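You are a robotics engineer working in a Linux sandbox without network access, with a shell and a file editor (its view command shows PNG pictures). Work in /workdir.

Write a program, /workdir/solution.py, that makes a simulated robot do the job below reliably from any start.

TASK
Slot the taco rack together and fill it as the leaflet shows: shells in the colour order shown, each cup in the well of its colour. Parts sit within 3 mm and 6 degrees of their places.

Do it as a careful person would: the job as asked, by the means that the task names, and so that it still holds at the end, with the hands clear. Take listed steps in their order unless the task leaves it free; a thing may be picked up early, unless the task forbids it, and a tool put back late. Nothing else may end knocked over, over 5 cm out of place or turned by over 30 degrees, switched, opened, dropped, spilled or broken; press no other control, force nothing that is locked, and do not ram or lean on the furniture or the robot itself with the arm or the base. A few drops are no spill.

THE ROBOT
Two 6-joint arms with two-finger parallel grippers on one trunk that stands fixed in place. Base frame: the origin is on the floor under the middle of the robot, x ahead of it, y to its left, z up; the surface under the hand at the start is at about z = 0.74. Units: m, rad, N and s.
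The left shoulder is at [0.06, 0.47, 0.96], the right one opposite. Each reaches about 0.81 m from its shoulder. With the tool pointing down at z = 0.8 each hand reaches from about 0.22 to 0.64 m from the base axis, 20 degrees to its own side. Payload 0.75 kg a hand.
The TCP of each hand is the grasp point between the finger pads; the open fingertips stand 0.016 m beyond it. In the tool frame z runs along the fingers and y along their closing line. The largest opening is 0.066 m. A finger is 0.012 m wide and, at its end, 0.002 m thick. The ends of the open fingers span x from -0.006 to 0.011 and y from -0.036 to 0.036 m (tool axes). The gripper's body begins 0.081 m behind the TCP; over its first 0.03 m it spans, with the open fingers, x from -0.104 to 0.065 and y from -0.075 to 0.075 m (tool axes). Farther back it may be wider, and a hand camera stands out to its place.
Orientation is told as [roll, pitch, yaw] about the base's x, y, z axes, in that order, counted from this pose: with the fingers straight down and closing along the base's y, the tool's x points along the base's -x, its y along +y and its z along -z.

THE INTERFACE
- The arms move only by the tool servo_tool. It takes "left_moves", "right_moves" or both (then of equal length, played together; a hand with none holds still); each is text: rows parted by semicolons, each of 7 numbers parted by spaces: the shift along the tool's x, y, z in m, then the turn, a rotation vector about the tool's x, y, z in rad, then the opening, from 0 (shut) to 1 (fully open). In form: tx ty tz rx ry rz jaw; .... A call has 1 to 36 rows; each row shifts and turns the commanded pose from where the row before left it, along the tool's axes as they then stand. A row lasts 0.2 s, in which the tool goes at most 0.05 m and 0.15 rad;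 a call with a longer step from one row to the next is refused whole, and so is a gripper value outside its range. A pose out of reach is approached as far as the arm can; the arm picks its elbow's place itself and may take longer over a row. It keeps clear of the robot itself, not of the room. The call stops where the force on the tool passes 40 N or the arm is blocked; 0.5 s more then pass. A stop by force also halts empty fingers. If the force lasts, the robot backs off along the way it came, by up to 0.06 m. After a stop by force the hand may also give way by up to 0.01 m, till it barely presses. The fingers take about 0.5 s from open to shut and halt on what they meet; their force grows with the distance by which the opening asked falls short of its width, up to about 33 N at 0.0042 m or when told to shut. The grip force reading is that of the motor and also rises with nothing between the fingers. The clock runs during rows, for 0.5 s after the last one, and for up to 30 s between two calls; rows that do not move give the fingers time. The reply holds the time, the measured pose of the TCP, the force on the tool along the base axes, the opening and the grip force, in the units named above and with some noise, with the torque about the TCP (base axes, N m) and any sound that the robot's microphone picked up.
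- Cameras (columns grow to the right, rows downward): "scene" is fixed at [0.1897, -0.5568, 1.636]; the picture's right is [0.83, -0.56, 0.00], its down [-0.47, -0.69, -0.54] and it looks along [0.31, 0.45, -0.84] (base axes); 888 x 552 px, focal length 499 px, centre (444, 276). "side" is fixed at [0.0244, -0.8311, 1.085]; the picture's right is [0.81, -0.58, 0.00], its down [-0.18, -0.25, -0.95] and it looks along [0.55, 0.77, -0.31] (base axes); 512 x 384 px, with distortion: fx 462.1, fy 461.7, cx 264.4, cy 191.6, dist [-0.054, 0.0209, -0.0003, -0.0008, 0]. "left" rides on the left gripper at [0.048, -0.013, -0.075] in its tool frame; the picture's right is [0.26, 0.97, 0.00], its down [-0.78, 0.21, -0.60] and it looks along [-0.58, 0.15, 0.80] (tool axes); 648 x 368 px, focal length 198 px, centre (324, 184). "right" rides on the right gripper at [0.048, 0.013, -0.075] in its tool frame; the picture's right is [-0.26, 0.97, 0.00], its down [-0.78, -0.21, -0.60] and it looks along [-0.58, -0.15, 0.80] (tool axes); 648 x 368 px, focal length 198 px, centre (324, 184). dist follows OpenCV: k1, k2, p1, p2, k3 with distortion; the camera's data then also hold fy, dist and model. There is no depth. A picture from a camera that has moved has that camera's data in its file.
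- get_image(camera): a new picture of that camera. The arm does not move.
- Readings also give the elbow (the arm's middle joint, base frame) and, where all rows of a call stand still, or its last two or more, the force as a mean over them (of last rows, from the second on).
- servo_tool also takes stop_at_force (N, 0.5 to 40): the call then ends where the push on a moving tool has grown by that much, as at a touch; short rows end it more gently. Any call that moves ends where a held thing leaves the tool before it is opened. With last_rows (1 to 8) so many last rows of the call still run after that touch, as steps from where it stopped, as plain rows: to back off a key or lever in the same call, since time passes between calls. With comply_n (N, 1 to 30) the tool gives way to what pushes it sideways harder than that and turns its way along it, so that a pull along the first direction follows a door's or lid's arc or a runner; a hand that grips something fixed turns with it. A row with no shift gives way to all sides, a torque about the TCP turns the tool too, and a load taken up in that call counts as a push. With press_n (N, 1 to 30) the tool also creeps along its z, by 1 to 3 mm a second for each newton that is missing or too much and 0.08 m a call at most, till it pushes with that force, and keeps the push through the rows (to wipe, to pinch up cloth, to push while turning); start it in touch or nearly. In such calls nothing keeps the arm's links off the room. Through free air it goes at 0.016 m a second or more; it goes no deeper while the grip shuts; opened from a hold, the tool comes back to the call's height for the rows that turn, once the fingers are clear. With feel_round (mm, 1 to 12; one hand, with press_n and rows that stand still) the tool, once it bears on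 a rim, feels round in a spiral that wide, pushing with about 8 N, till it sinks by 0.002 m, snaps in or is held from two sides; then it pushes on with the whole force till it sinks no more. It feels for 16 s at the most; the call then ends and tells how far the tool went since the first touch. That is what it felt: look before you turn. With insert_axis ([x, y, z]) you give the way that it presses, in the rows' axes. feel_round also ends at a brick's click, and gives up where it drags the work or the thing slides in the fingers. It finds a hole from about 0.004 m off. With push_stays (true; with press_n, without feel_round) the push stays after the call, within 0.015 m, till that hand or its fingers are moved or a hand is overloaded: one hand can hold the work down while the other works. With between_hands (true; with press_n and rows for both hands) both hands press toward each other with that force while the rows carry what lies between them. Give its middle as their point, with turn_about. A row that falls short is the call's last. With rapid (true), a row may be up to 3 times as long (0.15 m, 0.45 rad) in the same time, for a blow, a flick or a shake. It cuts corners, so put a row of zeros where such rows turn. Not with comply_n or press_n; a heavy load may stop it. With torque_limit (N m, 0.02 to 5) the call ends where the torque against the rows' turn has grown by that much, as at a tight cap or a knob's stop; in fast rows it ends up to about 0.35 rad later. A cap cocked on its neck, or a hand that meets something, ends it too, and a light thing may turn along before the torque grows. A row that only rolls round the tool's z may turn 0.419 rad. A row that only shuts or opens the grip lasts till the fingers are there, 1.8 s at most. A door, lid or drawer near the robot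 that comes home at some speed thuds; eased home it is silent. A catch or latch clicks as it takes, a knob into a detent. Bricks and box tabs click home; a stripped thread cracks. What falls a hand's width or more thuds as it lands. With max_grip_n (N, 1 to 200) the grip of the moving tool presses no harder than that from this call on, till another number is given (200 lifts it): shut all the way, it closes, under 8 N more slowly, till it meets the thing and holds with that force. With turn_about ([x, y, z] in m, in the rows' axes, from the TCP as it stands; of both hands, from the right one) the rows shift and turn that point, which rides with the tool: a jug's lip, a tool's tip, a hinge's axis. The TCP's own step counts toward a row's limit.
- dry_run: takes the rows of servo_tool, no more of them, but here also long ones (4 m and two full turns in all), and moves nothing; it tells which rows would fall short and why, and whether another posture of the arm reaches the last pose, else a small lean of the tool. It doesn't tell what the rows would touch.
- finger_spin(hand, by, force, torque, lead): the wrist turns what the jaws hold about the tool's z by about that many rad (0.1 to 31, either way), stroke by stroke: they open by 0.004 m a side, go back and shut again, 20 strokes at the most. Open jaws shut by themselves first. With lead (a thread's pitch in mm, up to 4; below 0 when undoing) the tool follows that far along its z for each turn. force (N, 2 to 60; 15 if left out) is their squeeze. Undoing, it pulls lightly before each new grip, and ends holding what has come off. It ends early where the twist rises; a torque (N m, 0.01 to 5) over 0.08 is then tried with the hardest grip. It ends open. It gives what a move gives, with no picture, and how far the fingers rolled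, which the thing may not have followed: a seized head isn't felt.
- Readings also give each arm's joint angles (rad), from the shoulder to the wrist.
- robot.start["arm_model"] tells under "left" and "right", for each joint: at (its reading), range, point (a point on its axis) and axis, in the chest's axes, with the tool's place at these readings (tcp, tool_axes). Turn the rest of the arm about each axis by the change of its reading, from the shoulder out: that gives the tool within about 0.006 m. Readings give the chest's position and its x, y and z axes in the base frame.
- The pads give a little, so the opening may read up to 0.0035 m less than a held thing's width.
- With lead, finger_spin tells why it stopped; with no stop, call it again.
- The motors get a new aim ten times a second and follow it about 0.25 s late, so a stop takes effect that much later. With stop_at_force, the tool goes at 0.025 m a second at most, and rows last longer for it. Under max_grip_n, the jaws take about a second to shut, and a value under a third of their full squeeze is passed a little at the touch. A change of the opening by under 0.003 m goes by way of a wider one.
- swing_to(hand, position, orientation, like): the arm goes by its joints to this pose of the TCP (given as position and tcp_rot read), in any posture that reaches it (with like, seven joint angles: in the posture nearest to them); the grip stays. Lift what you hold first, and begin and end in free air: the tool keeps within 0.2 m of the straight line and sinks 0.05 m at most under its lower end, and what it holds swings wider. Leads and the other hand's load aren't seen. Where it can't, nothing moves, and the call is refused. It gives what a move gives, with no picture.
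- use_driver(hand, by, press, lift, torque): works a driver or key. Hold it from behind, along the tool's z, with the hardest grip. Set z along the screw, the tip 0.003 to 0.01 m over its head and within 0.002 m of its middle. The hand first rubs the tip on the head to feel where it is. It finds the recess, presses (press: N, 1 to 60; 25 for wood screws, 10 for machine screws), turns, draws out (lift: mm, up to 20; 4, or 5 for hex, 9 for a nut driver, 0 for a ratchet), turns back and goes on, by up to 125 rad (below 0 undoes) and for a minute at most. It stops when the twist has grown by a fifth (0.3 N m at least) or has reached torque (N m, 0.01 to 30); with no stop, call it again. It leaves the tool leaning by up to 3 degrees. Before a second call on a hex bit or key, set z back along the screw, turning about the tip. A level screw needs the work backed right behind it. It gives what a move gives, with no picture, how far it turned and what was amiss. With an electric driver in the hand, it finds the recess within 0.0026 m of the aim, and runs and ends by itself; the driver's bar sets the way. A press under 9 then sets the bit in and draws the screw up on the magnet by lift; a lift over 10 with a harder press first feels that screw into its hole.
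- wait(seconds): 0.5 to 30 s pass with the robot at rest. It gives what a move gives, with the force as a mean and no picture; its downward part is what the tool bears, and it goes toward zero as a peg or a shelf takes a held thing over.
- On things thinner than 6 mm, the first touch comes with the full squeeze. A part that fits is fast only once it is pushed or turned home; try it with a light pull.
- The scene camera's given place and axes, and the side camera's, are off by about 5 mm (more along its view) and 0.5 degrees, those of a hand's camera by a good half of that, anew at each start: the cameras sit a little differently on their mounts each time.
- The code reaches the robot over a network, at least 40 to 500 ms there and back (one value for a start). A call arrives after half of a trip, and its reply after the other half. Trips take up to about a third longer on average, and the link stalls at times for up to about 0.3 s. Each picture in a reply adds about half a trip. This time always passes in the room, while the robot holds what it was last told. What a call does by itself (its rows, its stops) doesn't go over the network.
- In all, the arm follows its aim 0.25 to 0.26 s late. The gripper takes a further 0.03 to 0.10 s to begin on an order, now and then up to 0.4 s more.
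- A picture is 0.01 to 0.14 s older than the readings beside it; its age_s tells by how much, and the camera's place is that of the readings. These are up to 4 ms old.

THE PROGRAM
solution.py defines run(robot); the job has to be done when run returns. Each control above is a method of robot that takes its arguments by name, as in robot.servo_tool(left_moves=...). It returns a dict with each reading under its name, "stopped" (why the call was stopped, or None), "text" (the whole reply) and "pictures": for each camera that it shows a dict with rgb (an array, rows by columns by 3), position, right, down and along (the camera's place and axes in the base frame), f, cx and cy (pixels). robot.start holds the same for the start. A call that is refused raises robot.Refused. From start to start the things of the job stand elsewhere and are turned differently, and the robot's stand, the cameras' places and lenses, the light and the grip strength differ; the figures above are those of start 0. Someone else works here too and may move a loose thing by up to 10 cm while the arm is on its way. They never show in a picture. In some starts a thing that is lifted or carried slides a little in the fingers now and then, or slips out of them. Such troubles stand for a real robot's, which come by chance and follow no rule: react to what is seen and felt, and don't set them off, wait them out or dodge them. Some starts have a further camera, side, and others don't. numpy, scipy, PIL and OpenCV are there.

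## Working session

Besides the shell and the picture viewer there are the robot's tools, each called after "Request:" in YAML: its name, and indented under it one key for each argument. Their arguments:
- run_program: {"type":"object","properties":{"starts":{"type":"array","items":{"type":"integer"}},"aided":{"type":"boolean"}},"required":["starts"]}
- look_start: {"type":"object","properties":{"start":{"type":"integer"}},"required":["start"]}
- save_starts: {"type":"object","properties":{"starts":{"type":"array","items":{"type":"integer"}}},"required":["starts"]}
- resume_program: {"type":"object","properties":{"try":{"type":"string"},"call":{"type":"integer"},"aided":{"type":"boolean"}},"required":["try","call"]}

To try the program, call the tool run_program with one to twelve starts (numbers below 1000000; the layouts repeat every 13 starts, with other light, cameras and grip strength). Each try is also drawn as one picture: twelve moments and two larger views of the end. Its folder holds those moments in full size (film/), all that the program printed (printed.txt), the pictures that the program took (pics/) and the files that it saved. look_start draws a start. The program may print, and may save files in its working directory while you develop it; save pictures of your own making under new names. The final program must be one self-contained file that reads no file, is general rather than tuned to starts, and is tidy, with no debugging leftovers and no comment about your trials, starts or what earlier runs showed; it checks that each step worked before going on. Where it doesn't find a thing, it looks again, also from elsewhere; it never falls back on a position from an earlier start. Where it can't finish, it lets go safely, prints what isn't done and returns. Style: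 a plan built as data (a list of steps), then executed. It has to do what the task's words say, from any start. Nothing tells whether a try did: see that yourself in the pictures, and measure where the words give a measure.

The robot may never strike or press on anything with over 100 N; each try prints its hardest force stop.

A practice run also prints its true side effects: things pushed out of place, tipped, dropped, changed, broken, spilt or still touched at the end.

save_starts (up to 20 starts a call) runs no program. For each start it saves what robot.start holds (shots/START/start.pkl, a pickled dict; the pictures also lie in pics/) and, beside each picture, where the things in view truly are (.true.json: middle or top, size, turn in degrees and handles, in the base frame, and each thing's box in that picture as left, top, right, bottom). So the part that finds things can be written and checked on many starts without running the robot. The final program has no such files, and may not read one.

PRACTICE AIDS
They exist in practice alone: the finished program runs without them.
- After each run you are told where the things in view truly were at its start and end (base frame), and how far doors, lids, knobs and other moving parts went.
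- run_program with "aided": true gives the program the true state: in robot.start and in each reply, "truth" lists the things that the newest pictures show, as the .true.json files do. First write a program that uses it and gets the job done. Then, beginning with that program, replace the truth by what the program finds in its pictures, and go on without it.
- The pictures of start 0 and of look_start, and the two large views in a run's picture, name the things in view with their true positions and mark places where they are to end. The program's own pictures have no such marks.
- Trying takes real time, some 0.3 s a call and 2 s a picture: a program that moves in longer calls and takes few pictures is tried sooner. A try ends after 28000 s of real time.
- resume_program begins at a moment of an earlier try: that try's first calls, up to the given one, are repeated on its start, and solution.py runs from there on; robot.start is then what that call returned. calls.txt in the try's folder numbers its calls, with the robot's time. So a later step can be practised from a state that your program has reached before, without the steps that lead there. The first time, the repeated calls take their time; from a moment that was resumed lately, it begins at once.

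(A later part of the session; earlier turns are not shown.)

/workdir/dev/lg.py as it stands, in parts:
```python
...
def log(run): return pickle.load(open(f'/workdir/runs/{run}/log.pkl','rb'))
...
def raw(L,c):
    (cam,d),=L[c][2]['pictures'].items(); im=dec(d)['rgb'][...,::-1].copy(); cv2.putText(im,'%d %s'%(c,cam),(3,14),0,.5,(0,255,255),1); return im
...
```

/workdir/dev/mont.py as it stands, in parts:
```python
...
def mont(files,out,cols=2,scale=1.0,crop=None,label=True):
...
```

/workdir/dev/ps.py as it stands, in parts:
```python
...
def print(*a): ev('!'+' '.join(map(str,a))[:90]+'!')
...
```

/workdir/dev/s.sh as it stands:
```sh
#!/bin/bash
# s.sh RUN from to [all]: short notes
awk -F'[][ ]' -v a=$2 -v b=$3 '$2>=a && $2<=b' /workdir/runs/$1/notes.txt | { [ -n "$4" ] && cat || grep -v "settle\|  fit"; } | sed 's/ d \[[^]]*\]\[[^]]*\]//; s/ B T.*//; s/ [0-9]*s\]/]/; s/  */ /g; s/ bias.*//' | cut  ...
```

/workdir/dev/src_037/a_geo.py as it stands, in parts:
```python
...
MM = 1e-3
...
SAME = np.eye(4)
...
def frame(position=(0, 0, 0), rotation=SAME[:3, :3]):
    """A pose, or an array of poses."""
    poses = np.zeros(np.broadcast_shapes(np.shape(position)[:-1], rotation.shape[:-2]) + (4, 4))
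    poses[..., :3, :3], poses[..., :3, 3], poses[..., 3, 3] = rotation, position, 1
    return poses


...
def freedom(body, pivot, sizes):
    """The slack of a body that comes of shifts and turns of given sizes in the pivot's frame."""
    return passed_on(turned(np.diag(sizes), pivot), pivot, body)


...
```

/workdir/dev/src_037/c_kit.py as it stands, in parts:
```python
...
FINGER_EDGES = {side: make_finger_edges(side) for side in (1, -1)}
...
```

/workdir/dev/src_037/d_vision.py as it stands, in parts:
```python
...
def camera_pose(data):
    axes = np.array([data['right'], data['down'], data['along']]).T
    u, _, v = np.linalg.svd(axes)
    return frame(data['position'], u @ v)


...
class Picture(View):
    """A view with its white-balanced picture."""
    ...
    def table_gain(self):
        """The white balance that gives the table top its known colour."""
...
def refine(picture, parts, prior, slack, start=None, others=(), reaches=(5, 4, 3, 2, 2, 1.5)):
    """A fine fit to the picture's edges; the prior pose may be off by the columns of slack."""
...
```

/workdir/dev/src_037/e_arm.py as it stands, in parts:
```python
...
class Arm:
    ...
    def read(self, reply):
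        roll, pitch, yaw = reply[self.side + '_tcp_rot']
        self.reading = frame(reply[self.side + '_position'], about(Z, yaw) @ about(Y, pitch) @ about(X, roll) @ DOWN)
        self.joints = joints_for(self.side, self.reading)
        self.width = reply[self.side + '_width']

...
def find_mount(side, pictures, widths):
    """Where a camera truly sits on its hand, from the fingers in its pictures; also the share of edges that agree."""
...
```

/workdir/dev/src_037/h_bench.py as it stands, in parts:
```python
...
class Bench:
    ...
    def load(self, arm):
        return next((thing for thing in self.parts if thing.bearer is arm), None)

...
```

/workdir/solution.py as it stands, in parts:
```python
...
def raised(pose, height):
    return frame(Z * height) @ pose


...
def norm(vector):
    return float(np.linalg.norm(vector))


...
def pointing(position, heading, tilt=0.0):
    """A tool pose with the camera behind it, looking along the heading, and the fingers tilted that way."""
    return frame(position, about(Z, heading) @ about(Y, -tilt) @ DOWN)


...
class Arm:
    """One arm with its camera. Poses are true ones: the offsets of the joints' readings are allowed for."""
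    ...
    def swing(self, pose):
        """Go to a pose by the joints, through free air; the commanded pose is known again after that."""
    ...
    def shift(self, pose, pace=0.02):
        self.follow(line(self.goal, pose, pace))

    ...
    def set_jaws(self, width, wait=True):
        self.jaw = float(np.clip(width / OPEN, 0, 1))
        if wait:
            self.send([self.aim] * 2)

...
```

Request:
run_program:
  starts: [200,201,202,203,204,205,206,207,208,209,210,211]
  aided: true

```text
start 200: the simulator could not run this start; take another

start 201: the simulator could not run this start; take another

start 202: the simulator could not run this start; take another

start 203: the simulator could not run this start; take another

start 204: the simulator could not run this start; take another

start 205: the simulator could not run this start; take another

start 206: the simulator could not run this start; take another

start 207: the program ran to its end; ended at 764 s after 329 calls; force stops 0; side effects: none; picture: runs/037_start207/film.png
truly, at the start (base frame, m): taco board middle [0.6, -0.078, 0.749], turned -86.0 degrees; cross foot middle [0.531, 0.207, 0.767], turned -57.0 degrees; notched rail middle [0.493, 0.266, 0.768], turned 33.0 degrees; cross foot middle [0.549, 0.178, 0.767], turned -57.0 degrees; notched rail middle [0.512, 0.237, 0.768], turned 33.0 degrees; taco shell middle [0.62, -0.465, 0.771], turned -107.0 degrees; taco shell middle [0.655, -0.338, 0.771], turned 48.0 degrees; taco shell middle [0.359, -0.293, 0.771], turned 93.0 degrees; taco shell middle [0.502, -0.341, 0.771], turned -171.0 degrees; guacamole cup middle [0.402, -0.155, 0.76], turned -116.0 degrees; salsa cup middle [0.451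, -0.018, 0.76], turned 68.0 degrees; slotted holder middle [0.521, 0.222, 0.751], turned -57.0 degrees
truly, at the end (base frame, m): taco board middle [0.369, -0.032, 0.749], turned -114.0 degrees; cross foot middle [0.429, 0.104, 0.772], turned -114.0 degrees; notched rail middle [0.489, 0.27, 0.768], turned 33.0 degrees; cross foot middle [0.339, -0.103, 0.772], turned -114.0 degrees; notched rail middle [0.472, 0.141, 0.752], turned -17.0 degrees; taco shell middle [0.62, -0.465, 0.771], turned -107.0 degrees; taco shell middle [0.655, -0.338, 0.771], turned 48.0 degrees; taco shell middle [0.359, -0.293, 0.771], turned 93.0 degrees; taco shell middle [0.502, -0.341, 0.771], turned -171.0 degrees; guacamole cup middle [0.384, -0.392, 0.76], turned 168.0 degrees; salsa cup middle [0.311, 0.154, 0.76], turned -4.0 degrees; slotted holder middle [0.518, 0.226, 0.751], turned -57.0 degrees; crank middle [0.38, 0.768, 0.795], turned -90.0 degrees; turntable middle [0.525, -0.615, 0.759], turned -90.0 degrees
slide the board to where the rack can be built: the right arm stopped: stopped in row 7 (right hand): the held thing left the tool; the commanded pose is now the measured one
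slide the board to where the rack can be built: the right arm stopped: stopped in row 7 (right hand): the held thing left the tool; the commanded pose is now the measured one
set in the first rail: the left arm stopped: stopped in row 23 (left hand): the held thing left the tool; the commanded pose is now the measured one
set in the first rail: the notched rail is not where it was
set in the first rail: not found: notched rail
set in the first rail: the notched rail is not where it was
set in the first rail: the notched rail is not where it was
set in the first rail: not found: notched rail
Not done: set in the first rail; set in the second rail; slide the board to where the rack can be filled; set in a yellow shell in bay 1; set in a yellow shell in bay 3; set in a purple shell in bay 2; set in a purple shell in bay 4; set in the red cup; set in the green cup; check a yellow shell in bay 1; check a yellow shell in bay 3; check a purple shell in bay 2; check a purple shell in bay 4; check the red cup; check the green cup; check a yellow shell in bay 1; check a yellow shell in bay 3; check a purple shell in bay 2; check a purple shell in bay 4; check the red cup; check the green cup; take the hands away
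END 0,-1,0 0,1,0 -- -- -- -- -- -- -- --
[329 764s] wall 1024 cpu 103 MB 386

start 208: the simulator could not run this start; take another

start 209: the simulator could not run this start; take another

start 210: the simulator could not run this start; take another

start 211: the simulator could not run this start; take another
```

```bash
cd /workdir/runs; for d in 037_* 034_start159 034_start163; do echo $d $(ls $d | tr '\n' ' ') pics=$(ls $d/pics 2>/dev/null | wc -l) $(stat -c %y $d | cut -c12-19); done; df -h /workdir /tmp | cat; du -sh /workdir/runs; free -m; uptime
```

```text
037_start200 pics printed.txt solution.py pics=340 01:49:24
037_start201 pics printed.txt solution.py pics=330 01:48:22
037_start202 pics printed.txt solution.py pics=334 01:48:21
037_start203 pics printed.txt solution.py pics=290 01:49:27
037_start204 pics printed.txt solution.py pics=356 01:48:47
037_start205 pics printed.txt solution.py pics=354 01:48:20
037_start206 pics printed.txt solution.py pics=310 01:48:52
037_start207 calls.txt checks.pkl film film.png log.pkl notes.txt pics printed.txt solution.py views.pkl pics=220 02:05:59
037_start208 pics printed.txt solution.py pics=330 01:49:23
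037_start209 pics printed.txt solution.py pics=322 01:49:18
037_start210 pics printed.txt solution.py pics=348 01:48:55
037_start211 pics printed.txt solution.py pics=306 01:48:54
034_start159 pics printed.txt solution.py pics=226 00:04:00
034_start163 pics printed.txt solution.py pics=254 00:04:35
Filesystem      Size  Used Avail Use% Mounted on
/dev/vda        252G   11G   72G  13% /
/dev/vda        252G   11G   72G  13% /
8.0G	/workdir/runs
               total        used        free      shared  buff/cache   available
Mem:            3984         338        3677          13         187        3646
Swap:              0           0           0
 03:07:58 up 18:17,  0 users,  load average: 11.74, 19.01, 20.30
```

```bash
cd /workdir/dev; ./s.sh 037_start207 0 9999 | grep "STEP\|PRINT\|STOP\|SOUND\|haul\|pick\|shut\|put down\|RECOV" | cut -c1-150 | head -70
```

```text
[0] STEP calibrate on the board
[38] STEP slide the board to where the rack can be built
[42] haul (38.1, array([38.5, 2. ]), -176, 'right', (0.038, np.float64(1.0)), 4, ['red cup', 'green cup'])
[42] pick red cup left cost 0.32 grip 2 [44.2 -1.9]
[51] shut 54.90 [ 0.4 0.6 -0.7][-0. -0.1 0. ]
[53] put down red cup [30.5 15.5]
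[60] pick green cup right cost 0.00 grip 1 [ 39.4 -15.7]
[68] shut 54.90 [-1.4 0.9 -0.4][ 0. -0. 0.3]
[70] put down green cup [ 30.5 -22. ]
[85] shut 14.00 [0.6 0.3 2.5][ 0.3 -0.2 -0.2]
[93] haul (26.7, array([36., -3.]), -113, 'right', (0.05, np.float64(0.5)), 14, ['green cup'])
[93] pick green cup right cost 0.01 grip 1 [ 30.4 -21.9]
[102] shut 54.90 [-1.7 0.3 0.3][0. 0.2 0.2]
[103] STOPPED stopped in row 7 (right hand): the held thing left the tool; the commanded pose is now the measured one
[103] PRINT slide the board to where the rack can be built: the right arm stopped: stopped in row 7 (right hand): the held thing l
[106] RECOVERED
[115] haul (26.7, array([36., -3.]), -113, 'right', (0.05, np.float64(0.5)), 14, ['green cup'])
[115] pick green cup right cost 0.01 grip 1 [ 30.2 -22.6]
[123] shut 55.00 [-0.9 0.9 -0.7][-0.1 -0. 0.1]
[124] STOPPED stopped in row 7 (right hand): the held thing left the tool; the commanded pose is now the measured one
[124] PRINT slide the board to where the rack can be built: the right arm stopped: stopped in row 7 (right hand): the held thing l
[127] RECOVERED
[130] haul (26.7, array([36., -3.]), -113, 'right', (0.05, np.float64(0.5)), 14, ['green cup'])
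[130] pick green cup right cost 0.01 grip 1 [ 30.5 -22. ]
[137] shut 54.90 [-1.4 -0.1 -0.2][-0.1 0.2 0.2]
[139] put down green cup [ 38. -39.5]
[157] shut 22.20 [-0.4 0.8 2.1][-0.1 0.2 0. ]
[170] haul None
[170] STEP set in the outer cross foot
[170] pick cross foot left cost 0.00 grip 3 [52.1 20.4]
[178] shut 4.00 [-0.8 1.9 -0.3][0. 0.2 0.1]
[203] STEP set in the inner cross foot
[203] pick cross foot left cost 1.37 grip 5 [54.2 17.7]
[211] shut 4.00 [-0.6 0.5 -1.8][ 0.2 0.2 -0.1]
[236] STEP set in the first rail
[236] pick notched rail left cost 0.00 grip 3 [50.3 23.7]
[245] shut 4.00 [-0.4 1.4 -0.8][ 0.4 0.2 -0. ]
[248] STOPPED stopped in row 23 (left hand): the held thing left the tool; the commanded pose is now the measured one
[248] PRINT set in the first rail: the left arm stopped: stopped in row 23 (left hand): the held thing left the tool; the commande
[252] RECOVERED
[264] pick notched rail left cost 0.00 grip 3 [43.3 16. ]
[266] PRINT set in the first rail: the notched rail is not where it was
[267] RECOVERED
[282] PRINT set in the first rail: not found: notched rail
[282] RECOVERED
[294] pick notched rail left cost 0.00 grip 3 [47. 14.9]
[296] PRINT set in the first rail: the notched rail is not where it was
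[297] RECOVERED
[308] pick notched rail left cost 0.00 grip 3 [46.9 15. ]
[310] PRINT set in the first rail: the notched rail is not where it was
[311] RECOVERED
[326] PRINT set in the first rail: not found: notched rail
[326] STEP put everything down and take the hands away
[326] RECOVERED
[328] PRINT Not done: set in the first rail; set in the second rail; slide the board to where the rack can be filled; set in a yel
[329] PRINT END 0,-1,0 0,1,0 -- -- -- -- -- -- -- --
```

```bash
cd /workdir/runs; for d in 037_* 034_start159 034_start163 034_start165 034_start166; do echo $d last=$(ls -t $d/pics | head -1) $(stat -c %y $d/pics/$(ls -t $d/pics | head -1) | cut -c12-19) "$(cat $d/printed.txt | cut -c1-110 | tr '\n' '|')"; done; dmesg 2>/dev/null | tail -8; ps aux --sort=-rss | head -8 | cut -c1-160; nproc; grep -h "^\[.*wall" 034_*/notes.txt 032_*/notes.txt
```

```text
037_start200 last=000_left.json 00:00:00 
037_start201 last=000_left.json 00:00:00 
037_start202 last=000_left.json 00:00:00 set in the outer cross foot: the cross foot does not sit well|set in a yellow shell in bay 3: the yellow shell is not where it was|
037_start203 last=000_left.json 00:00:00 set in a yellow shell in bay 3: the yellow shell did not come up|set in a yellow shell in bay 3: not found: yellow shell|
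037_start204 last=000_left.json 00:00:00 
037_start205 last=000_left.json 00:00:00 
037_start206 last=000_left.json 00:00:00 set in a yellow shell in bay 1: the yellow shell is not in the fingers|set in a yellow shell in bay 1: not found: yellow shell|set in a yellow shell in bay 1: not found: yellow shell|
037_start207 last=000_left.json 00:00:00 slide the board to where the rack can be built: the right arm stopped: stopped in row 7 (right hand): the held|slide the board to where the rack can be built: the right arm stopped: stopped in row 7 (right hand): the held|set in the first rail: the left arm stopped: stopped in row 23 (left hand): the held thing left the tool; the |set in the first rail: the notched rail is not where it was|set in the first rail: not found: notched rail|set in the first rail: the notched rail is not where it was|set in the first rail: the notched rail is not where it was|set in the first rail: not found: notched rail|Not done: set in the first rail; set in the second rail; slide the board to where the rack can be filled; set |END 0,-1,0 0,1,0 -- -- -- -- -- -- -- --|[329 764s] wall 1024 cpu 103 MB 386|
037_start208 last=000_left.json 00:00:00 
037_start209 last=000_left.json 00:00:00 
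037_start210 last=000_left.json 00:00:00 
037_start211 last=000_left.json 00:00:00 
034_start159 last=000_left.json 00:00:00 
034_start163 last=000_left.json 00:00:00 
034_start165 last=000_left.json 00:00:00 
034_start166 last=000_left.json 00:00:00 
USER       PID %CPU %MEM    VSZ   RSS TTY      STAT START   TIME COMMAND
root         1  0.4  0.3  67904 15496 ?        S<Ll Dec23   5:02 /process_api --firecracker-init --addr 0.0.0.0:2024 --max-ws-buffer-size 32768 --block-local-co
agent    23374  0.0  0.1   7112  4236 ?        R    03:08   0:00 ps aux --sort=-rss
agent      444  0.0  0.0   6040  3476 ?        Ss   Dec23   0:01 bash /dev/fd/3
agent    23376  0.0  0.0   7696  3424 ?        S    03:08   0:00 cut -c1-160
agent    23375  0.0  0.0   7696  3288 ?        S    03:08   0:00 head -8
agent    23161  0.0  0.0   6040  3252 ?        S    03:08   0:00 bash /dev/fd/3
2
[387 802s] wall 1860 cpu 211 MB 392
[653 1725s] wall 3119 cpu 369 MB 413
[723 1777s] wall 3350 cpu 461 MB 393
[597 1508s] wall 2897 cpu 351 MB 411
[566 1370s] wall 2788 cpu 331 MB 398
[521 1318s] wall 2698 cpu 334 MB 398
[441 1136s] wall 2344 cpu 223 MB 395
[666 1701s] wall 3181 cpu 407 MB 375
[621 1155s] wall 1908 cpu 217 MB 416
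[185 540s] wall 854 cpu 148 MB 299
[171 599s] wall 1014 cpu 239 MB 285
[722 1311s] wall 2061 cpu 237 MB 443
[646 1248s] wall 1964 cpu 211 MB 462
[538 1019s] wall 1743 cpu 216 MB 364
[668 1262s] wall 2101 cpu 233 MB 501
[544 1046s] wall 1761 cpu 207 MB 337
[606 1186s] wall 1954 cpu 217 MB 390
[720 1345s] wall 2192 cpu 242 MB 480
[471 1180s] wall 1720 cpu 181 MB 343
[696 1371s] wall 2165 cpu 240 MB 495
```

```bash
cd /workdir/runs; ls 037_start203/pics | grep png | tail -32 | tr '\n' ' '; echo; ls 037_start206/pics | grep png | tail -50 | tr '\n' ' '; echo; ls 037_start207/pics | grep png | tail -32 | tr '\n' ' '; echo; grep -h "held thing left" */printed.txt | cut -c1-60 | sort | uniq -c; grep -l "held thing left\|did not come up\|not in the fingers" 0[23]*/printed.txt | tr '\n' ' '; cat ../dev/mont.py; grep -n -A8 "^def mont" ../dev/lib.py
```

```text
329_right.png 330_left.png 331_right.png 333_left.png 334_right.png 338_left.png 339_right.png 341_left.png 342_right.png 345_left.png 346_right.png 347_left.png 348_right.png 353_left.png 354_right.png 358_right.png 361_right.png 370_right.png 372_right.png 375_right.png 382_right.png 384_right.png 387_scene.png 390_scene.png 394_left.png 396_left.png 398_right.png 400_right.png 403_scene.png 406_scene.png 410_left.png 412_left.png 
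340_left.png 345_left.png 347_left.png 349_left.png 351_left.png 356_left.png 359_right.png 362_right.png 368_right.png 378_left.png 380_left.png 386_left.png 388_left.png 390_left.png 392_left.png 397_left.png 401_right.png 404_right.png 409_right.png 412_left.png 413_left.png 414_right.png 418_left.png 419_right.png 422_left.png 423_right.png 426_left.png 427_right.png 429_left.png 430_right.png 433_left.png 434_right.png 435_right.png 437_right.png 440_scene.png 443_scene.png 447_left.png 449_left.png 451_right.png 453_right.png 456_scene.png 459_scene.png 463_left.png 465_left.png 467_right.png 469_right.png 472_scene.png 475_scene.png 479_left.png 481_left.png 
274_left.png 276_left.png 284_left.png 287_left.png 292_scene.png 295_scene.png 299_left.png 301_left.png 303_left.png 306_scene.png 309_scene.png 313_left.png 315_left.png 317_right.png 319_right.png 323_scene.png 326_scene.png 330_left.png 332_left.png 334_left.png 337_scene.png 340_scene.png 344_left.png 346_left.png 348_left.png 351_scene.png 354_scene.png 358_left.png 360_left.png 362_right.png 364_right.png 367_scene.png 
      1 set in the first rail: the left arm stopped: stopped in row 
      1 set in the green cup: the left arm stopped: stopped in row 7
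      1 set in the red cup: the left arm stopped: stopped in row 7 (
      1 set in the red cup: the right arm stopped: stopped in row 7 
      1 slide the board to where the rack can be built: the left arm
      2 slide the board to where the rack can be built: the right ar
025_start132/printed.txt 025_start139/printed.txt 032_start147/printed.txt 032_start151/printed.txt 032_start152/printed.txt 034_start158/printed.txt 034_start167/printed.txt 037_start203/printed.txt 037_start206/printed.txt 037_start207/printed.txt import sys,cv2,numpy as np
def mont(files,out,cols=2,scale=1.0,crop=None,label=True):
    ims=[]
    for f in files:
        im=cv2.imread(f) if isinstance(f,str) else f
        if crop: im=im[crop[1]:crop[3],crop[0]:crop[2]]
        im=cv2.resize(im,None,fx=scale,fy=scale,interpolation=cv2.INTER_CUBIC if scale>1 else cv2.INTER_AREA)
        if label and isinstance(f,str): cv2.putText(im,f[-30:],(3,14),0,0.45,(0,255,255),1)
        ims.append(im)
    h=max(i.shape[0] for i in ims);w=max(i.shape[1] for i in ims)
    rows=(len(ims)+cols-1)//cols
    M=np.zeros((rows*h,cols*w,3),np.uint8)
    for k,i in enumerate(ims):
        M[k//cols*h:k//cols*h+i.shape[0],k%cols*w:k%cols*w+i.shape[1]]=i
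    cv2.imwrite(out,M)
if __name__=='__main__':
    mont(sys.argv[4:],sys.argv[1],int(sys.argv[2]),float(sys.argv[3]))
```

```bash
cd /workdir/runs; python ../dev/mont.py ../dev/v/a.png 3 0.7 037_start203/pics/{375_right,382_right,384_right}.png 037_start206/pics/{413_left,426_left,429_left,433_left,434_right,435_right}.png; python - <<'P'
import cv2,numpy as np
a=[cv2.imread('/workdir/runs/'+f)[60:480,180:780] for f in ('037_start203/pics/390_scene.png','037_start206/pics/443_scene.png','037_start207/pics/292_scene.png')]
cv2.imwrite('/workdir/dev/v/b.png',np.hstack(a))
P
```

```text
(no output)
```

View /workdir/dev/v/a.png

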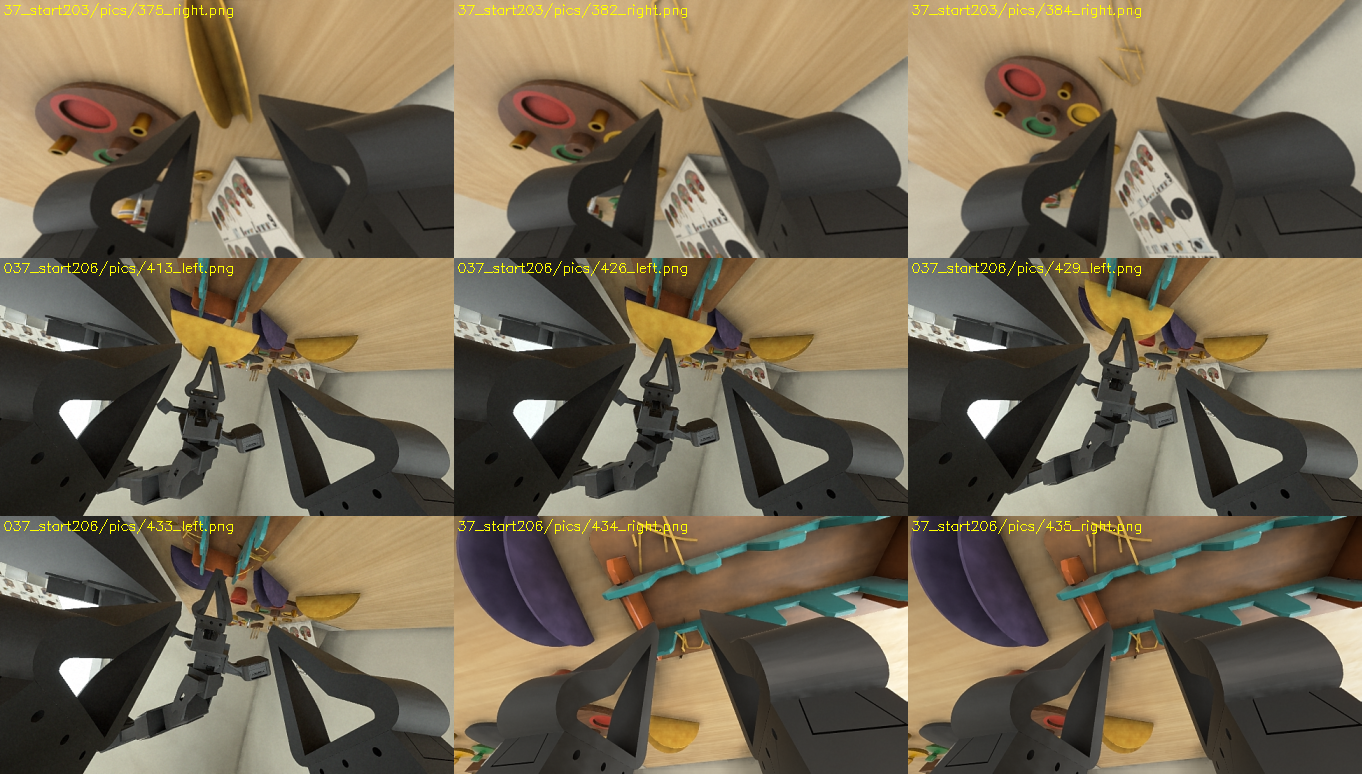

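View /workdir/dev/v/b.png

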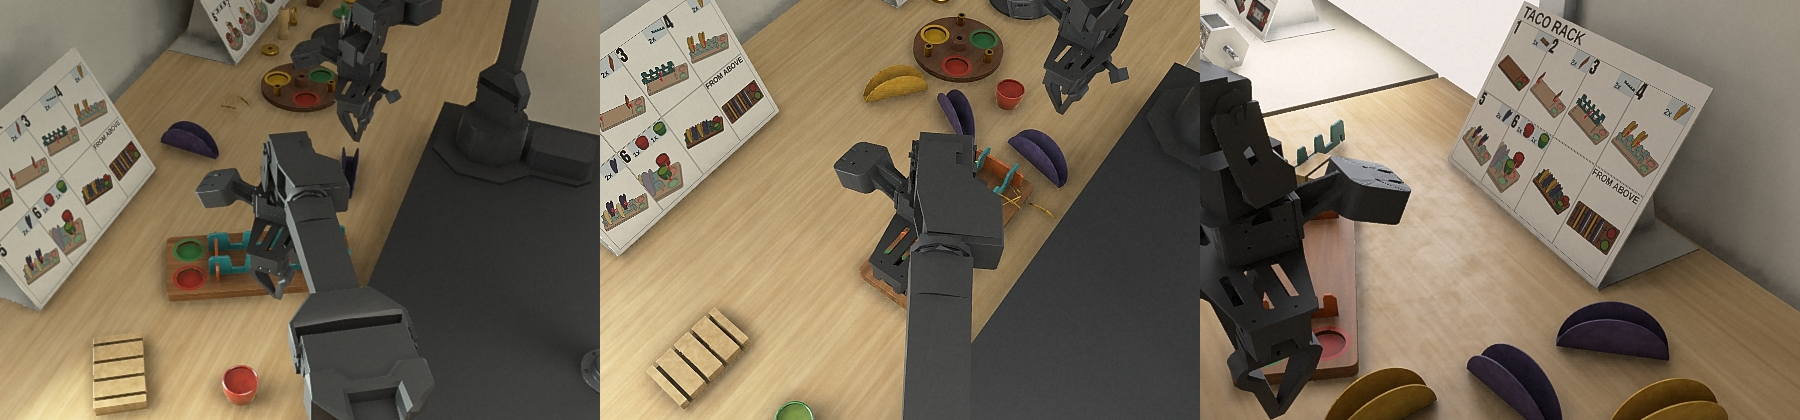

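```bash
cd /workdir/runs; python - <<'P'
import cv2,numpy as np,json,sys
sys.path.insert(0,'/workdir/dev')
from mont import mont
def c(f,box,k):
    im=cv2.imread(f)[box[1]:box[3],box[0]:box[2]]; im=cv2.resize(im,None,fx=k,fy=k,interpolation=cv2.INTER_CUBIC); cv2.putText(im,f[9:12]+' '+f.split('/')[-1],(3,14),0,.5,(0,255,255),1); return im
R='037_start206/pics/'
ims=[c(R+f+'.png',(220,0,400,170),2.4) for f in ('413_left','418_left','426_left','429_left')]
ims+=[c(R+f+'.png',(130,0,520,368),1.107) for f in ('409_right','414_right','427_right','430_right')]
mont(ims,'/workdir/dev/v/a.png',4)
for r,fs in (('037_start206',('401_right','404_right','409_right','414_right','419_right','423_right','427_right','430_right','434_right')),('037_start203',('358_right','361_right','370_right','372_right','375_right','382_right'))):
    for f in fs:
        d=json.load(open(f'{r}/pics/{f}.json')); print(r[-3:],f,np.round(np.array(d['position'])*1e3,1),np.round(d['along'],3),[k for k in d if k not in('position','along','right','down','f','cx','cy')] if f[:3] in('401',) else '')
P
```

```text
206 401_right [ 428.9 -229.   957.8] [ 0.298  0.529 -0.794] ['age_s']
206 404_right [ 433.7 -214.5  901. ] [ 0.293  0.532 -0.795] 
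206 409_right [ 433.4 -213.1  912.3] [ 0.296  0.531 -0.794] 
206 414_right [ 279.  -164.   951.5] [ 0.595 -0.124 -0.794] 
206 419_right [ 278.6 -162.4  941. ] [ 0.602 -0.114 -0.79 ] 
206 423_right [ 277.7 -164.4  940.5] [ 0.599 -0.104 -0.794] 
206 427_right [ 277.7 -165.   940.4] [ 0.602 -0.108 -0.791] 
206 430_right [ 277.3 -165.2  911.1] [ 0.601 -0.108 -0.792] 
206 434_right [ 276.8 -163.6  901.4] [ 0.598 -0.112 -0.794] 
203 358_right [ 599.8 -356.8  906.8] [ 0.289 -0.755 -0.588] 
203 361_right [ 613.5 -385.4  881.4] [ 0.291 -0.755 -0.588] 
203 370_right [ 583.  -409.8  900. ] [ 0.279 -0.761 -0.586] 
203 372_right [ 612.3 -433.4  943.8] [ 0.233 -0.689 -0.686] 
203 375_right [ 628.8 -460.7  894.2] [ 0.229 -0.694 -0.683] 
203 382_right [ 626.9 -457.3  904.7] [ 0.235 -0.69  -0.685] 
```

View /workdir/dev/v/a.png

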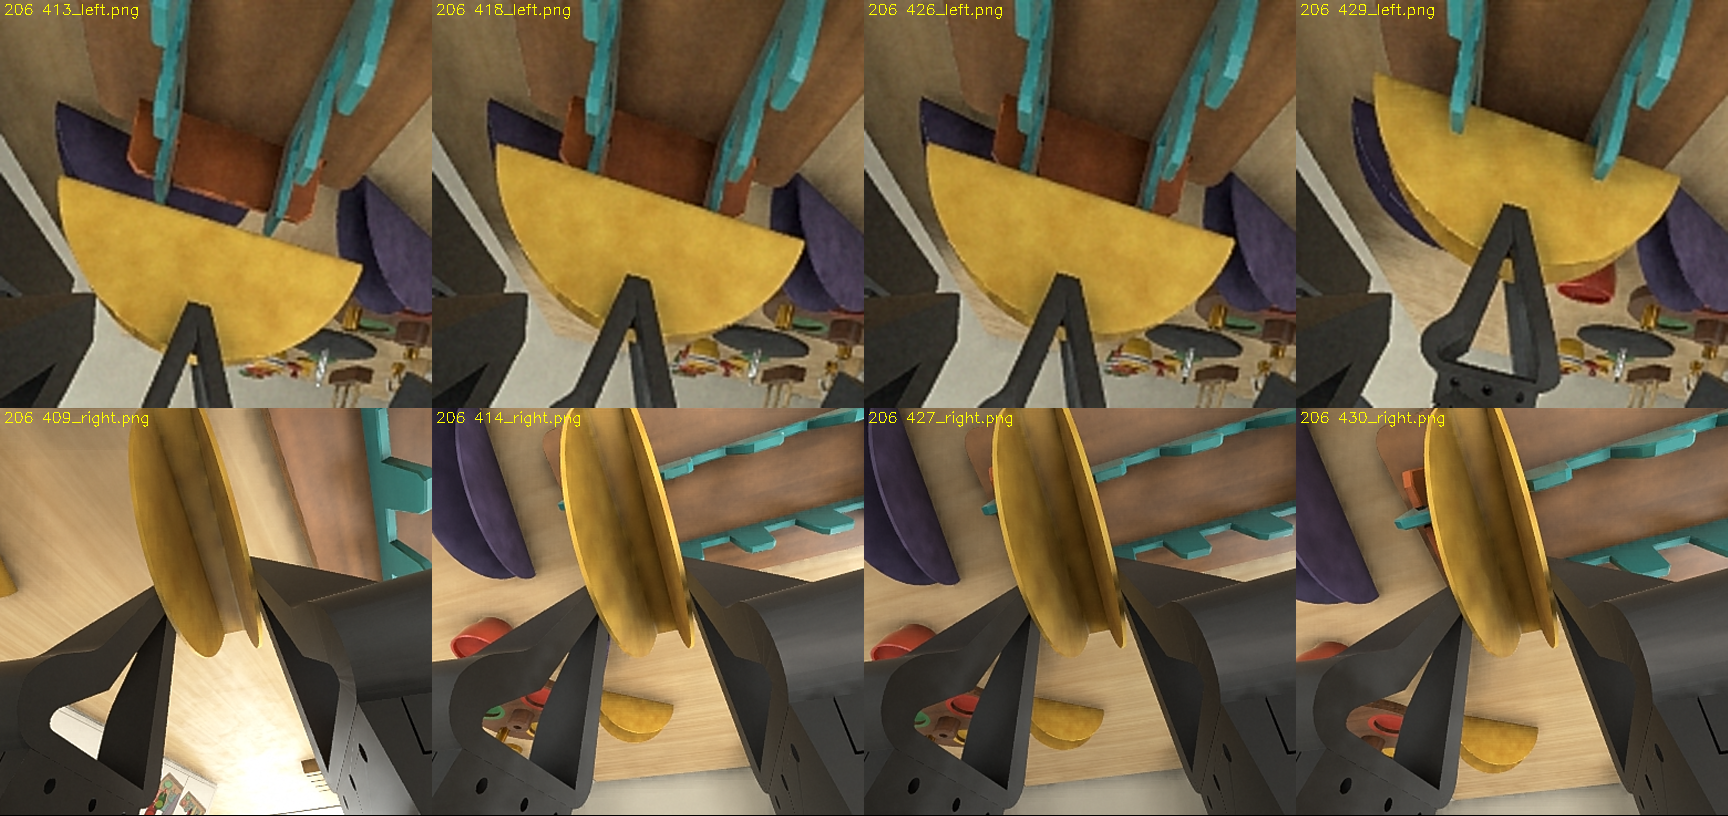

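```bash
cd /workdir/dev; export OMP_NUM_THREADS=1 OPENBLAS_NUM_THREADS=1; cat > fw.py <<'P'
exec(open('/workdir/dev/lib.py').read())
import json,glob,os
def pic(run,f,pose=SAME):
    d=json.load(open(f'/workdir/runs/{run}/pics/{f}.json')); d['rgb']=cv2.imread(f'/workdir/runs/{run}/pics/{f}.png')[...,::-1]
    g=Picture(d,camera_pose(d)).table_gain() if 0 else GAIN
    return Picture(d,pose,g)
def width(p,mount,guess):
    p.pose=mount; best=[]
    for w0 in guess:
        ys=[];sup=[]
        for side in (1,-1):
            pose=frame(Y*side*w0/2); fit=refine(p,[(FINGER_EDGES[side],SAME)],pose,freedom(pose,pose,[0.01*MM,1.5*MM,0.01*MM,1e-4,1e-4,1e-4]),reaches=(3,2,2,1.5,1.5))
            ys.append(fit.pose[1,3]); sup.append(fit.support)
        best.append((sum(sup),ys))
    s,ys=max(best); return '%.2f(%.1f)'%((ys[0]-ys[1])*1e3,s/2)
run,side,lo,hi=sys.argv[1],sys.argv[2],int(sys.argv[3]),int(sys.argv[4])
fs=sorted(os.path.basename(f)[:-4] for f in glob.glob(f'/workdir/runs/{run}/pics/*_{side}.png'))
d=json.load(open(f'/workdir/runs/{run}/pics/{fs[1]}.json')); d['rgb']=cv2.imread(f'/workdir/runs/{run}/pics/{fs[1]}.png')[...,::-1]
GAIN=Picture(d,camera_pose(d)).table_gain()
mount,s=find_mount(side,[pic(run,fs[1]),pic(run,fs[2])],[.033,.066])
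print(run,s,' '.join(f[:3]+':'+width(pic(run,f),mount,(.066,.045,.032,.038)) for f in fs if lo<=int(f[:3])<=hi))
P
python fw.py 037_start206 right 300 440 & python fw.py 037_start203 right 250 390; wait
```

```text
037_start206 0.9795486302239912 304:65.64(1.0) 307:44.75(0.9) 312:31.82(0.8) 321:65.64(1.0) 323:65.65(1.0) 328:67.06(0.3) 359:63.55(1.0) 362:45.22(1.0) 368:32.26(0.8) 401:65.88(1.0) 404:45.51(1.0) 409:32.62(0.9) 414:32.60(0.8) 419:32.61(0.9) 423:32.62(0.9) 427:32.63(0.9) 430:32.63(0.8) 434:32.59(1.0) 435:32.60(1.0) 437:32.57(0.9)
037_start203 0.8448318293683348 252:65.90(0.7) 255:65.90(0.7) 258:65.88(0.7) 262:65.91(0.7) 269:65.91(0.7) 274:65.71(0.9) 276:38.07(0.9) 283:31.40(0.2) 285:31.39(0.2) 287:31.68(0.3) 289:32.26(0.3) 295:65.79(0.8) 297:65.86(0.9) 300:45.48(0.9) 305:32.55(0.8) 312:31.65(0.7) 317:31.89(0.6) 322:31.89(0.6) 326:31.87(0.7) 329:31.77(0.6) 331:31.79(0.7) 334:31.71(0.6) 339:31.78(0.6) 342:31.83(0.7) 346:31.75(0.6) 348:31.77(0.7) 354:44.69(0.8) 358:65.47(0.9) 361:65.58(0.9) 370:65.51(0.9) 372:65.57(0.9) 375:45.45(0.9) 382:31.63(0.9) 384:31.62(0.9)
```

```bash
cd /workdir/dev; cat > probe_tail.py <<'P'

def run(robot):
    arm = Arm(robot, 'right'); arm.swing(pointing((0.36, -0.3, 0.98), 0))
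    w = lambda: '%.1f' % (arm.width * 1e3)
    def go(v):
        arm.set_jaws(v * MM); return '%.2f>%s' % (v, w())
    def shake(n=5):
        out = []
        for h in (0.04, -0.03, 0.02, -0.04, 0.01)[:n]:
            arm.shift(raised(arm.goal, h), 0.02); out.append(w())
        return ' '.join(out)
    for k in range(10):
        go(66); out = [go(0)]
        arm.set_jaws(0.045, wait=False); arm.shift(raised(arm.goal, 0.01 * (-1) ** k)); out.append(w())
        out.append(go(32.15))
        if k % 2:
            out += ['again', go(arm.width * 1e3), go(arm.width * 1e3)]
        out += ['|', shake()]
        print(' '.join(out))
P
cat src/*.py probe_tail.py > ../solution.py; python - <<'P'
exec(open('/workdir/dev/lg.py').read())
L=log('037_start207')
for c in (102,103,123,124,138,245,246,247,248,249,250):
    n,k,r=L[c]; s='left' if c>200 else 'right'
    print(c,n,len(k.get(s+'_moves','').split(';')),np.round(r[s+'_position'],3),r[s+'_width'],r.get(s+'_finger_force'),r.get(s+'_force'),[ (t['name'][:7],t['centre'],t['tilt']) for t in (r.get('truth') or []) if t['name'] in('notched rail',)] if c>246 else '', [l for l in r['text'].split('\n') if 'sound' in l])
rows=L[248][1]['left_moves'].split(';'); print(np.round([np.linalg.norm(np.array(r.split(),float)[:3])*1e3 for r in rows]))
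mont([raw(L,c) for c in (247,252,266,296)],'/workdir/dev/v/a.png',2)
P
```

```text
102 servo_tool 2 [ 0.31 -0.21  0.78] 0.0549 20.8 [-1.1, -0.8, 3.8]  []
103 servo_tool 7 [ 0.31 -0.21  0.82] 0.0 14.2 [-0.4, 0.9, 0.1]  []
123 servo_tool 2 [ 0.3  -0.22  0.77] 0.055 20.9 [-1.3, -0.5, 7.9]  []
124 servo_tool 7 [ 0.3  -0.22  0.81] 0.0 16.6 [0.9, 0.3, -0.2]  []
138 servo_tool 7 [ 0.31 -0.22  0.81] 0.0549 20.1 [1.1, 0.7, -4.9]  []
245 servo_tool 2 [0.51 0.24 0.79] 0.004 20.6 [-1.8, 0.9, 2.7]  []
246 servo_tool 7 [0.51 0.24 0.82] 0.004 21.1 [0.5, -1.4, -3.6]  []Traceback (most recent call last):
  File "<stdin>", line 5, in <module>
KeyError: 'left_position'
```

Request:
run_program:
  starts: [203,206,207]
  aided: true

```text
start 203: the program ran to its end; ended at 130 s after 101 calls; force stops 0; side effects: none; picture: runs/038_start203/film.png
truly, at the start (base frame, m): taco board middle [0.583, -0.089, 0.749], turned -98.0 degrees; cross foot middle [0.518, 0.205, 0.767], turned -58.0 degrees; notched rail middle [0.481, 0.265, 0.768], turned 32.0 degrees; cross foot middle [0.536, 0.176, 0.767], turned -58.0 degrees; notched rail middle [0.499, 0.235, 0.768], turned 32.0 degrees; taco shell middle [0.671, -0.513, 0.771], turned 10.0 degrees; taco shell middle [0.669, -0.351, 0.771], turned 87.0 degrees; taco shell middle [0.475, -0.349, 0.771], turned -93.0 degrees; taco shell middle [0.318, -0.392, 0.771], turned 15.0 degrees; guacamole cup middle [0.415, -0.26, 0.76], turned 62.0 degrees; salsa cup middle [0.384, -0.04, 0.76], turned 123.0 degrees; slotted holder middle [0.509, 0.22, 0.751], turned -58.0 degrees
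truly, at the end (base frame, m): taco board middle [0.583, -0.089, 0.749], turned -98.0 degrees; cross foot middle [0.518, 0.205, 0.767], turned -58.0 degrees; notched rail middle [0.481, 0.265, 0.768], turned 32.0 degrees; cross foot middle [0.536, 0.176, 0.767], turned -58.0 degrees; notched rail middle [0.499, 0.235, 0.768], turned 32.0 degrees; taco shell middle [0.671, -0.513, 0.771], turned 10.0 degrees; taco shell middle [0.669, -0.351, 0.771], turned 87.0 degrees; taco shell middle [0.475, -0.349, 0.771], turned -93.0 degrees; taco shell middle [0.318, -0.392, 0.771], turned 15.0 degrees; guacamole cup middle [0.415, -0.26, 0.76], turned 62.0 degrees; salsa cup middle [0.384, -0.04, 0.76], turned 123.0 degrees; slotted holder middle [0.509, 0.22, 0.751], turned -58.0 degrees
0.00>0.0 44.8 32.15>31.8 | 31.8 31.8 31.8 31.8 31.8
0.00>0.0 45.4 32.15>32.3 again 32.30>32.3 32.30>32.3 | 32.3 32.3 32.3 32.3 32.3
0.00>0.0 45.5 32.15>32.5 | 32.5 32.5 32.5 32.5 32.5
0.00>0.0 45.4 32.15>32.3 again 32.30>32.3 32.30>32.3 | 32.3 32.3 32.3 32.3 32.3
0.00>0.0 44.8 32.15>31.7 | 31.7 31.7 31.7 31.7 31.7
0.00>0.0 44.9 32.15>31.9 again 31.90>31.9 31.90>31.9 | 31.9 31.9 31.9 31.9 31.9
0.00>0.0 44.9 32.15>31.9 | 31.9 31.9 31.9 31.9 31.9
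0.00>0.0 45.5 32.15>32.5 again 32.50>32.5 32.50>32.5 | 32.5 32.5 32.5 32.5 32.5
0.00>0.0 45.5 32.15>32.5 | 32.5 32.5 32.5 32.5 32.5
0.00>0.0 45.5 32.15>32.5 again 32.50>32.5 32.50>32.5 | 32.5 32.5 32.5 32.5 32.5

start 206: the program ran to its end; ended at 117 s after 101 calls; force stops 0; side effects: none; picture: runs/038_start206/film.png
truly, at the start (base frame, m): taco board middle [0.6, 0.082, 0.749], turned -70.0 degrees; cross foot middle [0.502, 0.351, 0.767], turned -92.0 degrees; notched rail middle [0.505, 0.421, 0.768], turned -2.0 degrees; cross foot middle [0.501, 0.316, 0.767], turned -92.0 degrees; notched rail middle [0.504, 0.386, 0.768], turned -2.0 degrees; taco shell middle [0.605, -0.277, 0.771], turned -36.0 degrees; taco shell middle [0.63, -0.158, 0.771], turned -98.0 degrees; taco shell middle [0.324, -0.04, 0.771], turned -106.0 degrees; taco shell middle [0.436, -0.298, 0.771], turned 55.0 degrees; guacamole cup middle [0.365, 0.103, 0.76], turned -130.0 degrees; salsa cup middle [0.511, -0.152, 0.76], turned -11.0 degrees; slotted holder middle [0.503, 0.368, 0.751], turned -92.0 degrees
truly, at the end (base frame, m): taco board middle [0.6, 0.082, 0.749], turned -70.0 degrees; cross foot middle [0.502, 0.351, 0.767], turned -92.0 degrees; notched rail middle [0.505, 0.421, 0.768], turned -2.0 degrees; cross foot middle [0.501, 0.316, 0.767], turned -92.0 degrees; notched rail middle [0.504, 0.386, 0.768], turned -2.0 degrees; taco shell middle [0.605, -0.277, 0.771], turned -36.0 degrees; taco shell middle [0.63, -0.158, 0.771], turned -98.0 degrees; taco shell middle [0.324, -0.04, 0.771], turned -106.0 degrees; taco shell middle [0.436, -0.298, 0.771], turned 55.0 degrees; guacamole cup middle [0.365, 0.103, 0.76],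 turned -130.0 degrees; salsa cup middle [0.511, -0.152, 0.76], turned -11.0 degrees; slotted holder middle [0.503, 0.368, 0.751], turned -92.0 degrees; turntable middle [0.575, -0.465, 0.759], turned -90.0 degrees
0.00>0.0 45.4 32.15>32.5 | 32.5 32.5 32.5 32.5 32.5
0.00>0.0 45.4 32.15>32.5 again 32.50>32.5 32.50>32.5 | 32.5 32.5 32.5 32.5 32.5
0.00>0.0 44.8 32.15>31.6 | 31.6 31.6 31.6 31.6 31.6
0.00>0.0 45.1 32.15>32.2 again 32.20>32.2 32.20>32.2 | 32.2 32.2 32.2 32.2 32.2
0.00>0.0 44.8 32.15>31.9 | 31.9 31.9 31.9 31.9 31.9
0.00>0.0 44.8 32.15>31.9 again 31.90>31.9 31.90>31.9 | 31.9 31.9 31.9 31.9 31.9
0.00>0.0 44.8 32.15>31.9 | 31.9 31.9 31.9 31.9 31.9
0.00>0.0 45.4 32.15>32.5 again 32.50>32.5 32.50>32.5 | 32.5 32.5 32.5 32.5 32.5
0.00>0.0 44.8 32.15>31.6 | 31.6 31.6 31.6 31.6 31.6
0.00>0.0 44.8 32.15>31.9 again 31.90>31.9 31.90>31.9 | 31.9 31.9 31.9 31.9 31.9

start 207: the program ran to its end; ended at 126 s after 101 calls; force stops 0; side effects: none; picture: runs/038_start207/film.png
truly, at the start (base frame, m): taco board middle [0.6, -0.078, 0.749], turned -86.0 degrees; cross foot middle [0.531, 0.207, 0.767], turned -57.0 degrees; notched rail middle [0.493, 0.266, 0.768], turned 33.0 degrees; cross foot middle [0.549, 0.178, 0.767], turned -57.0 degrees; notched rail middle [0.512, 0.237, 0.768], turned 33.0 degrees; taco shell middle [0.62, -0.465, 0.771], turned -107.0 degrees; taco shell middle [0.655, -0.338, 0.771], turned 48.0 degrees; taco shell middle [0.359, -0.293, 0.771], turned 93.0 degrees; taco shell middle [0.502, -0.341, 0.771], turned -171.0 degrees; guacamole cup middle [0.402, -0.155, 0.76], turned -116.0 degrees; salsa cup middle [0.451, -0.018, 0.76], turned 68.0 degrees; slotted holder middle [0.521, 0.222, 0.751], turned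 -57.0 degrees
truly, at the end (base frame, m): taco board middle [0.6, -0.078, 0.749], turned -86.0 degrees; cross foot middle [0.531, 0.207, 0.767], turned -57.0 degrees; notched rail middle [0.493, 0.266, 0.768], turned 33.0 degrees; cross foot middle [0.549, 0.178, 0.767], turned -57.0 degrees; notched rail middle [0.512, 0.237, 0.768], turned 33.0 degrees; taco shell middle [0.62, -0.465, 0.771], turned -107.0 degrees; taco shell middle [0.655, -0.338, 0.771], turned 48.0 degrees; taco shell middle [0.359, -0.293, 0.771], turned 93.0 degrees; taco shell middle [0.502, -0.341, 0.771], turned -171.0 degrees; guacamole cup middle [0.402, -0.155, 0.76], turned -116.0 degrees; salsa cup middle [0.451, -0.018, 0.76], turned 68.0 degrees; slotted holder middle [0.521, 0.222, 0.751], turned -57.0 degrees; turntable middle [0.525, -0.615, 0.759], turned -90.0 degrees
0.00>0.0 44.7 32.15>31.7 | 31.7 31.7 31.7 31.7 31.7
0.00>0.0 45.5 32.15>32.5 again 32.50>32.5 32.50>32.5 | 32.5 32.5 32.5 32.5 32.5
0.00>0.0 45.5 32.15>32.5 | 32.5 32.5 32.5 32.5 32.5
0.00>0.0 45.2 32.15>32.2 again 32.20>32.2 32.20>32.2 | 32.2 32.2 32.2 32.2 32.2
0.00>0.0 45.2 32.15>32.2 | 32.2 32.2 32.2 32.2 32.2
0.00>0.0 44.7 32.15>31.7 again 31.70>31.7 31.70>31.7 | 31.7 31.7 31.7 31.7 31.7
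0.00>0.0 45.1 32.15>32.1 | 32.1 32.1 32.1 32.1 32.1
0.00>0.0 45.2 32.15>32.2 again 32.20>32.2 32.20>32.2 | 32.2 32.2 32.2 32.2 32.2
0.00>0.0 45.4 32.15>32.4 | 32.4 32.4 32.4 32.4 32.4
0.00>0.0 45.0 32.15>32.0 again 32.00>32.0 32.00>32.0 | 32.0 32.0 32.0 32.0 32.0
```

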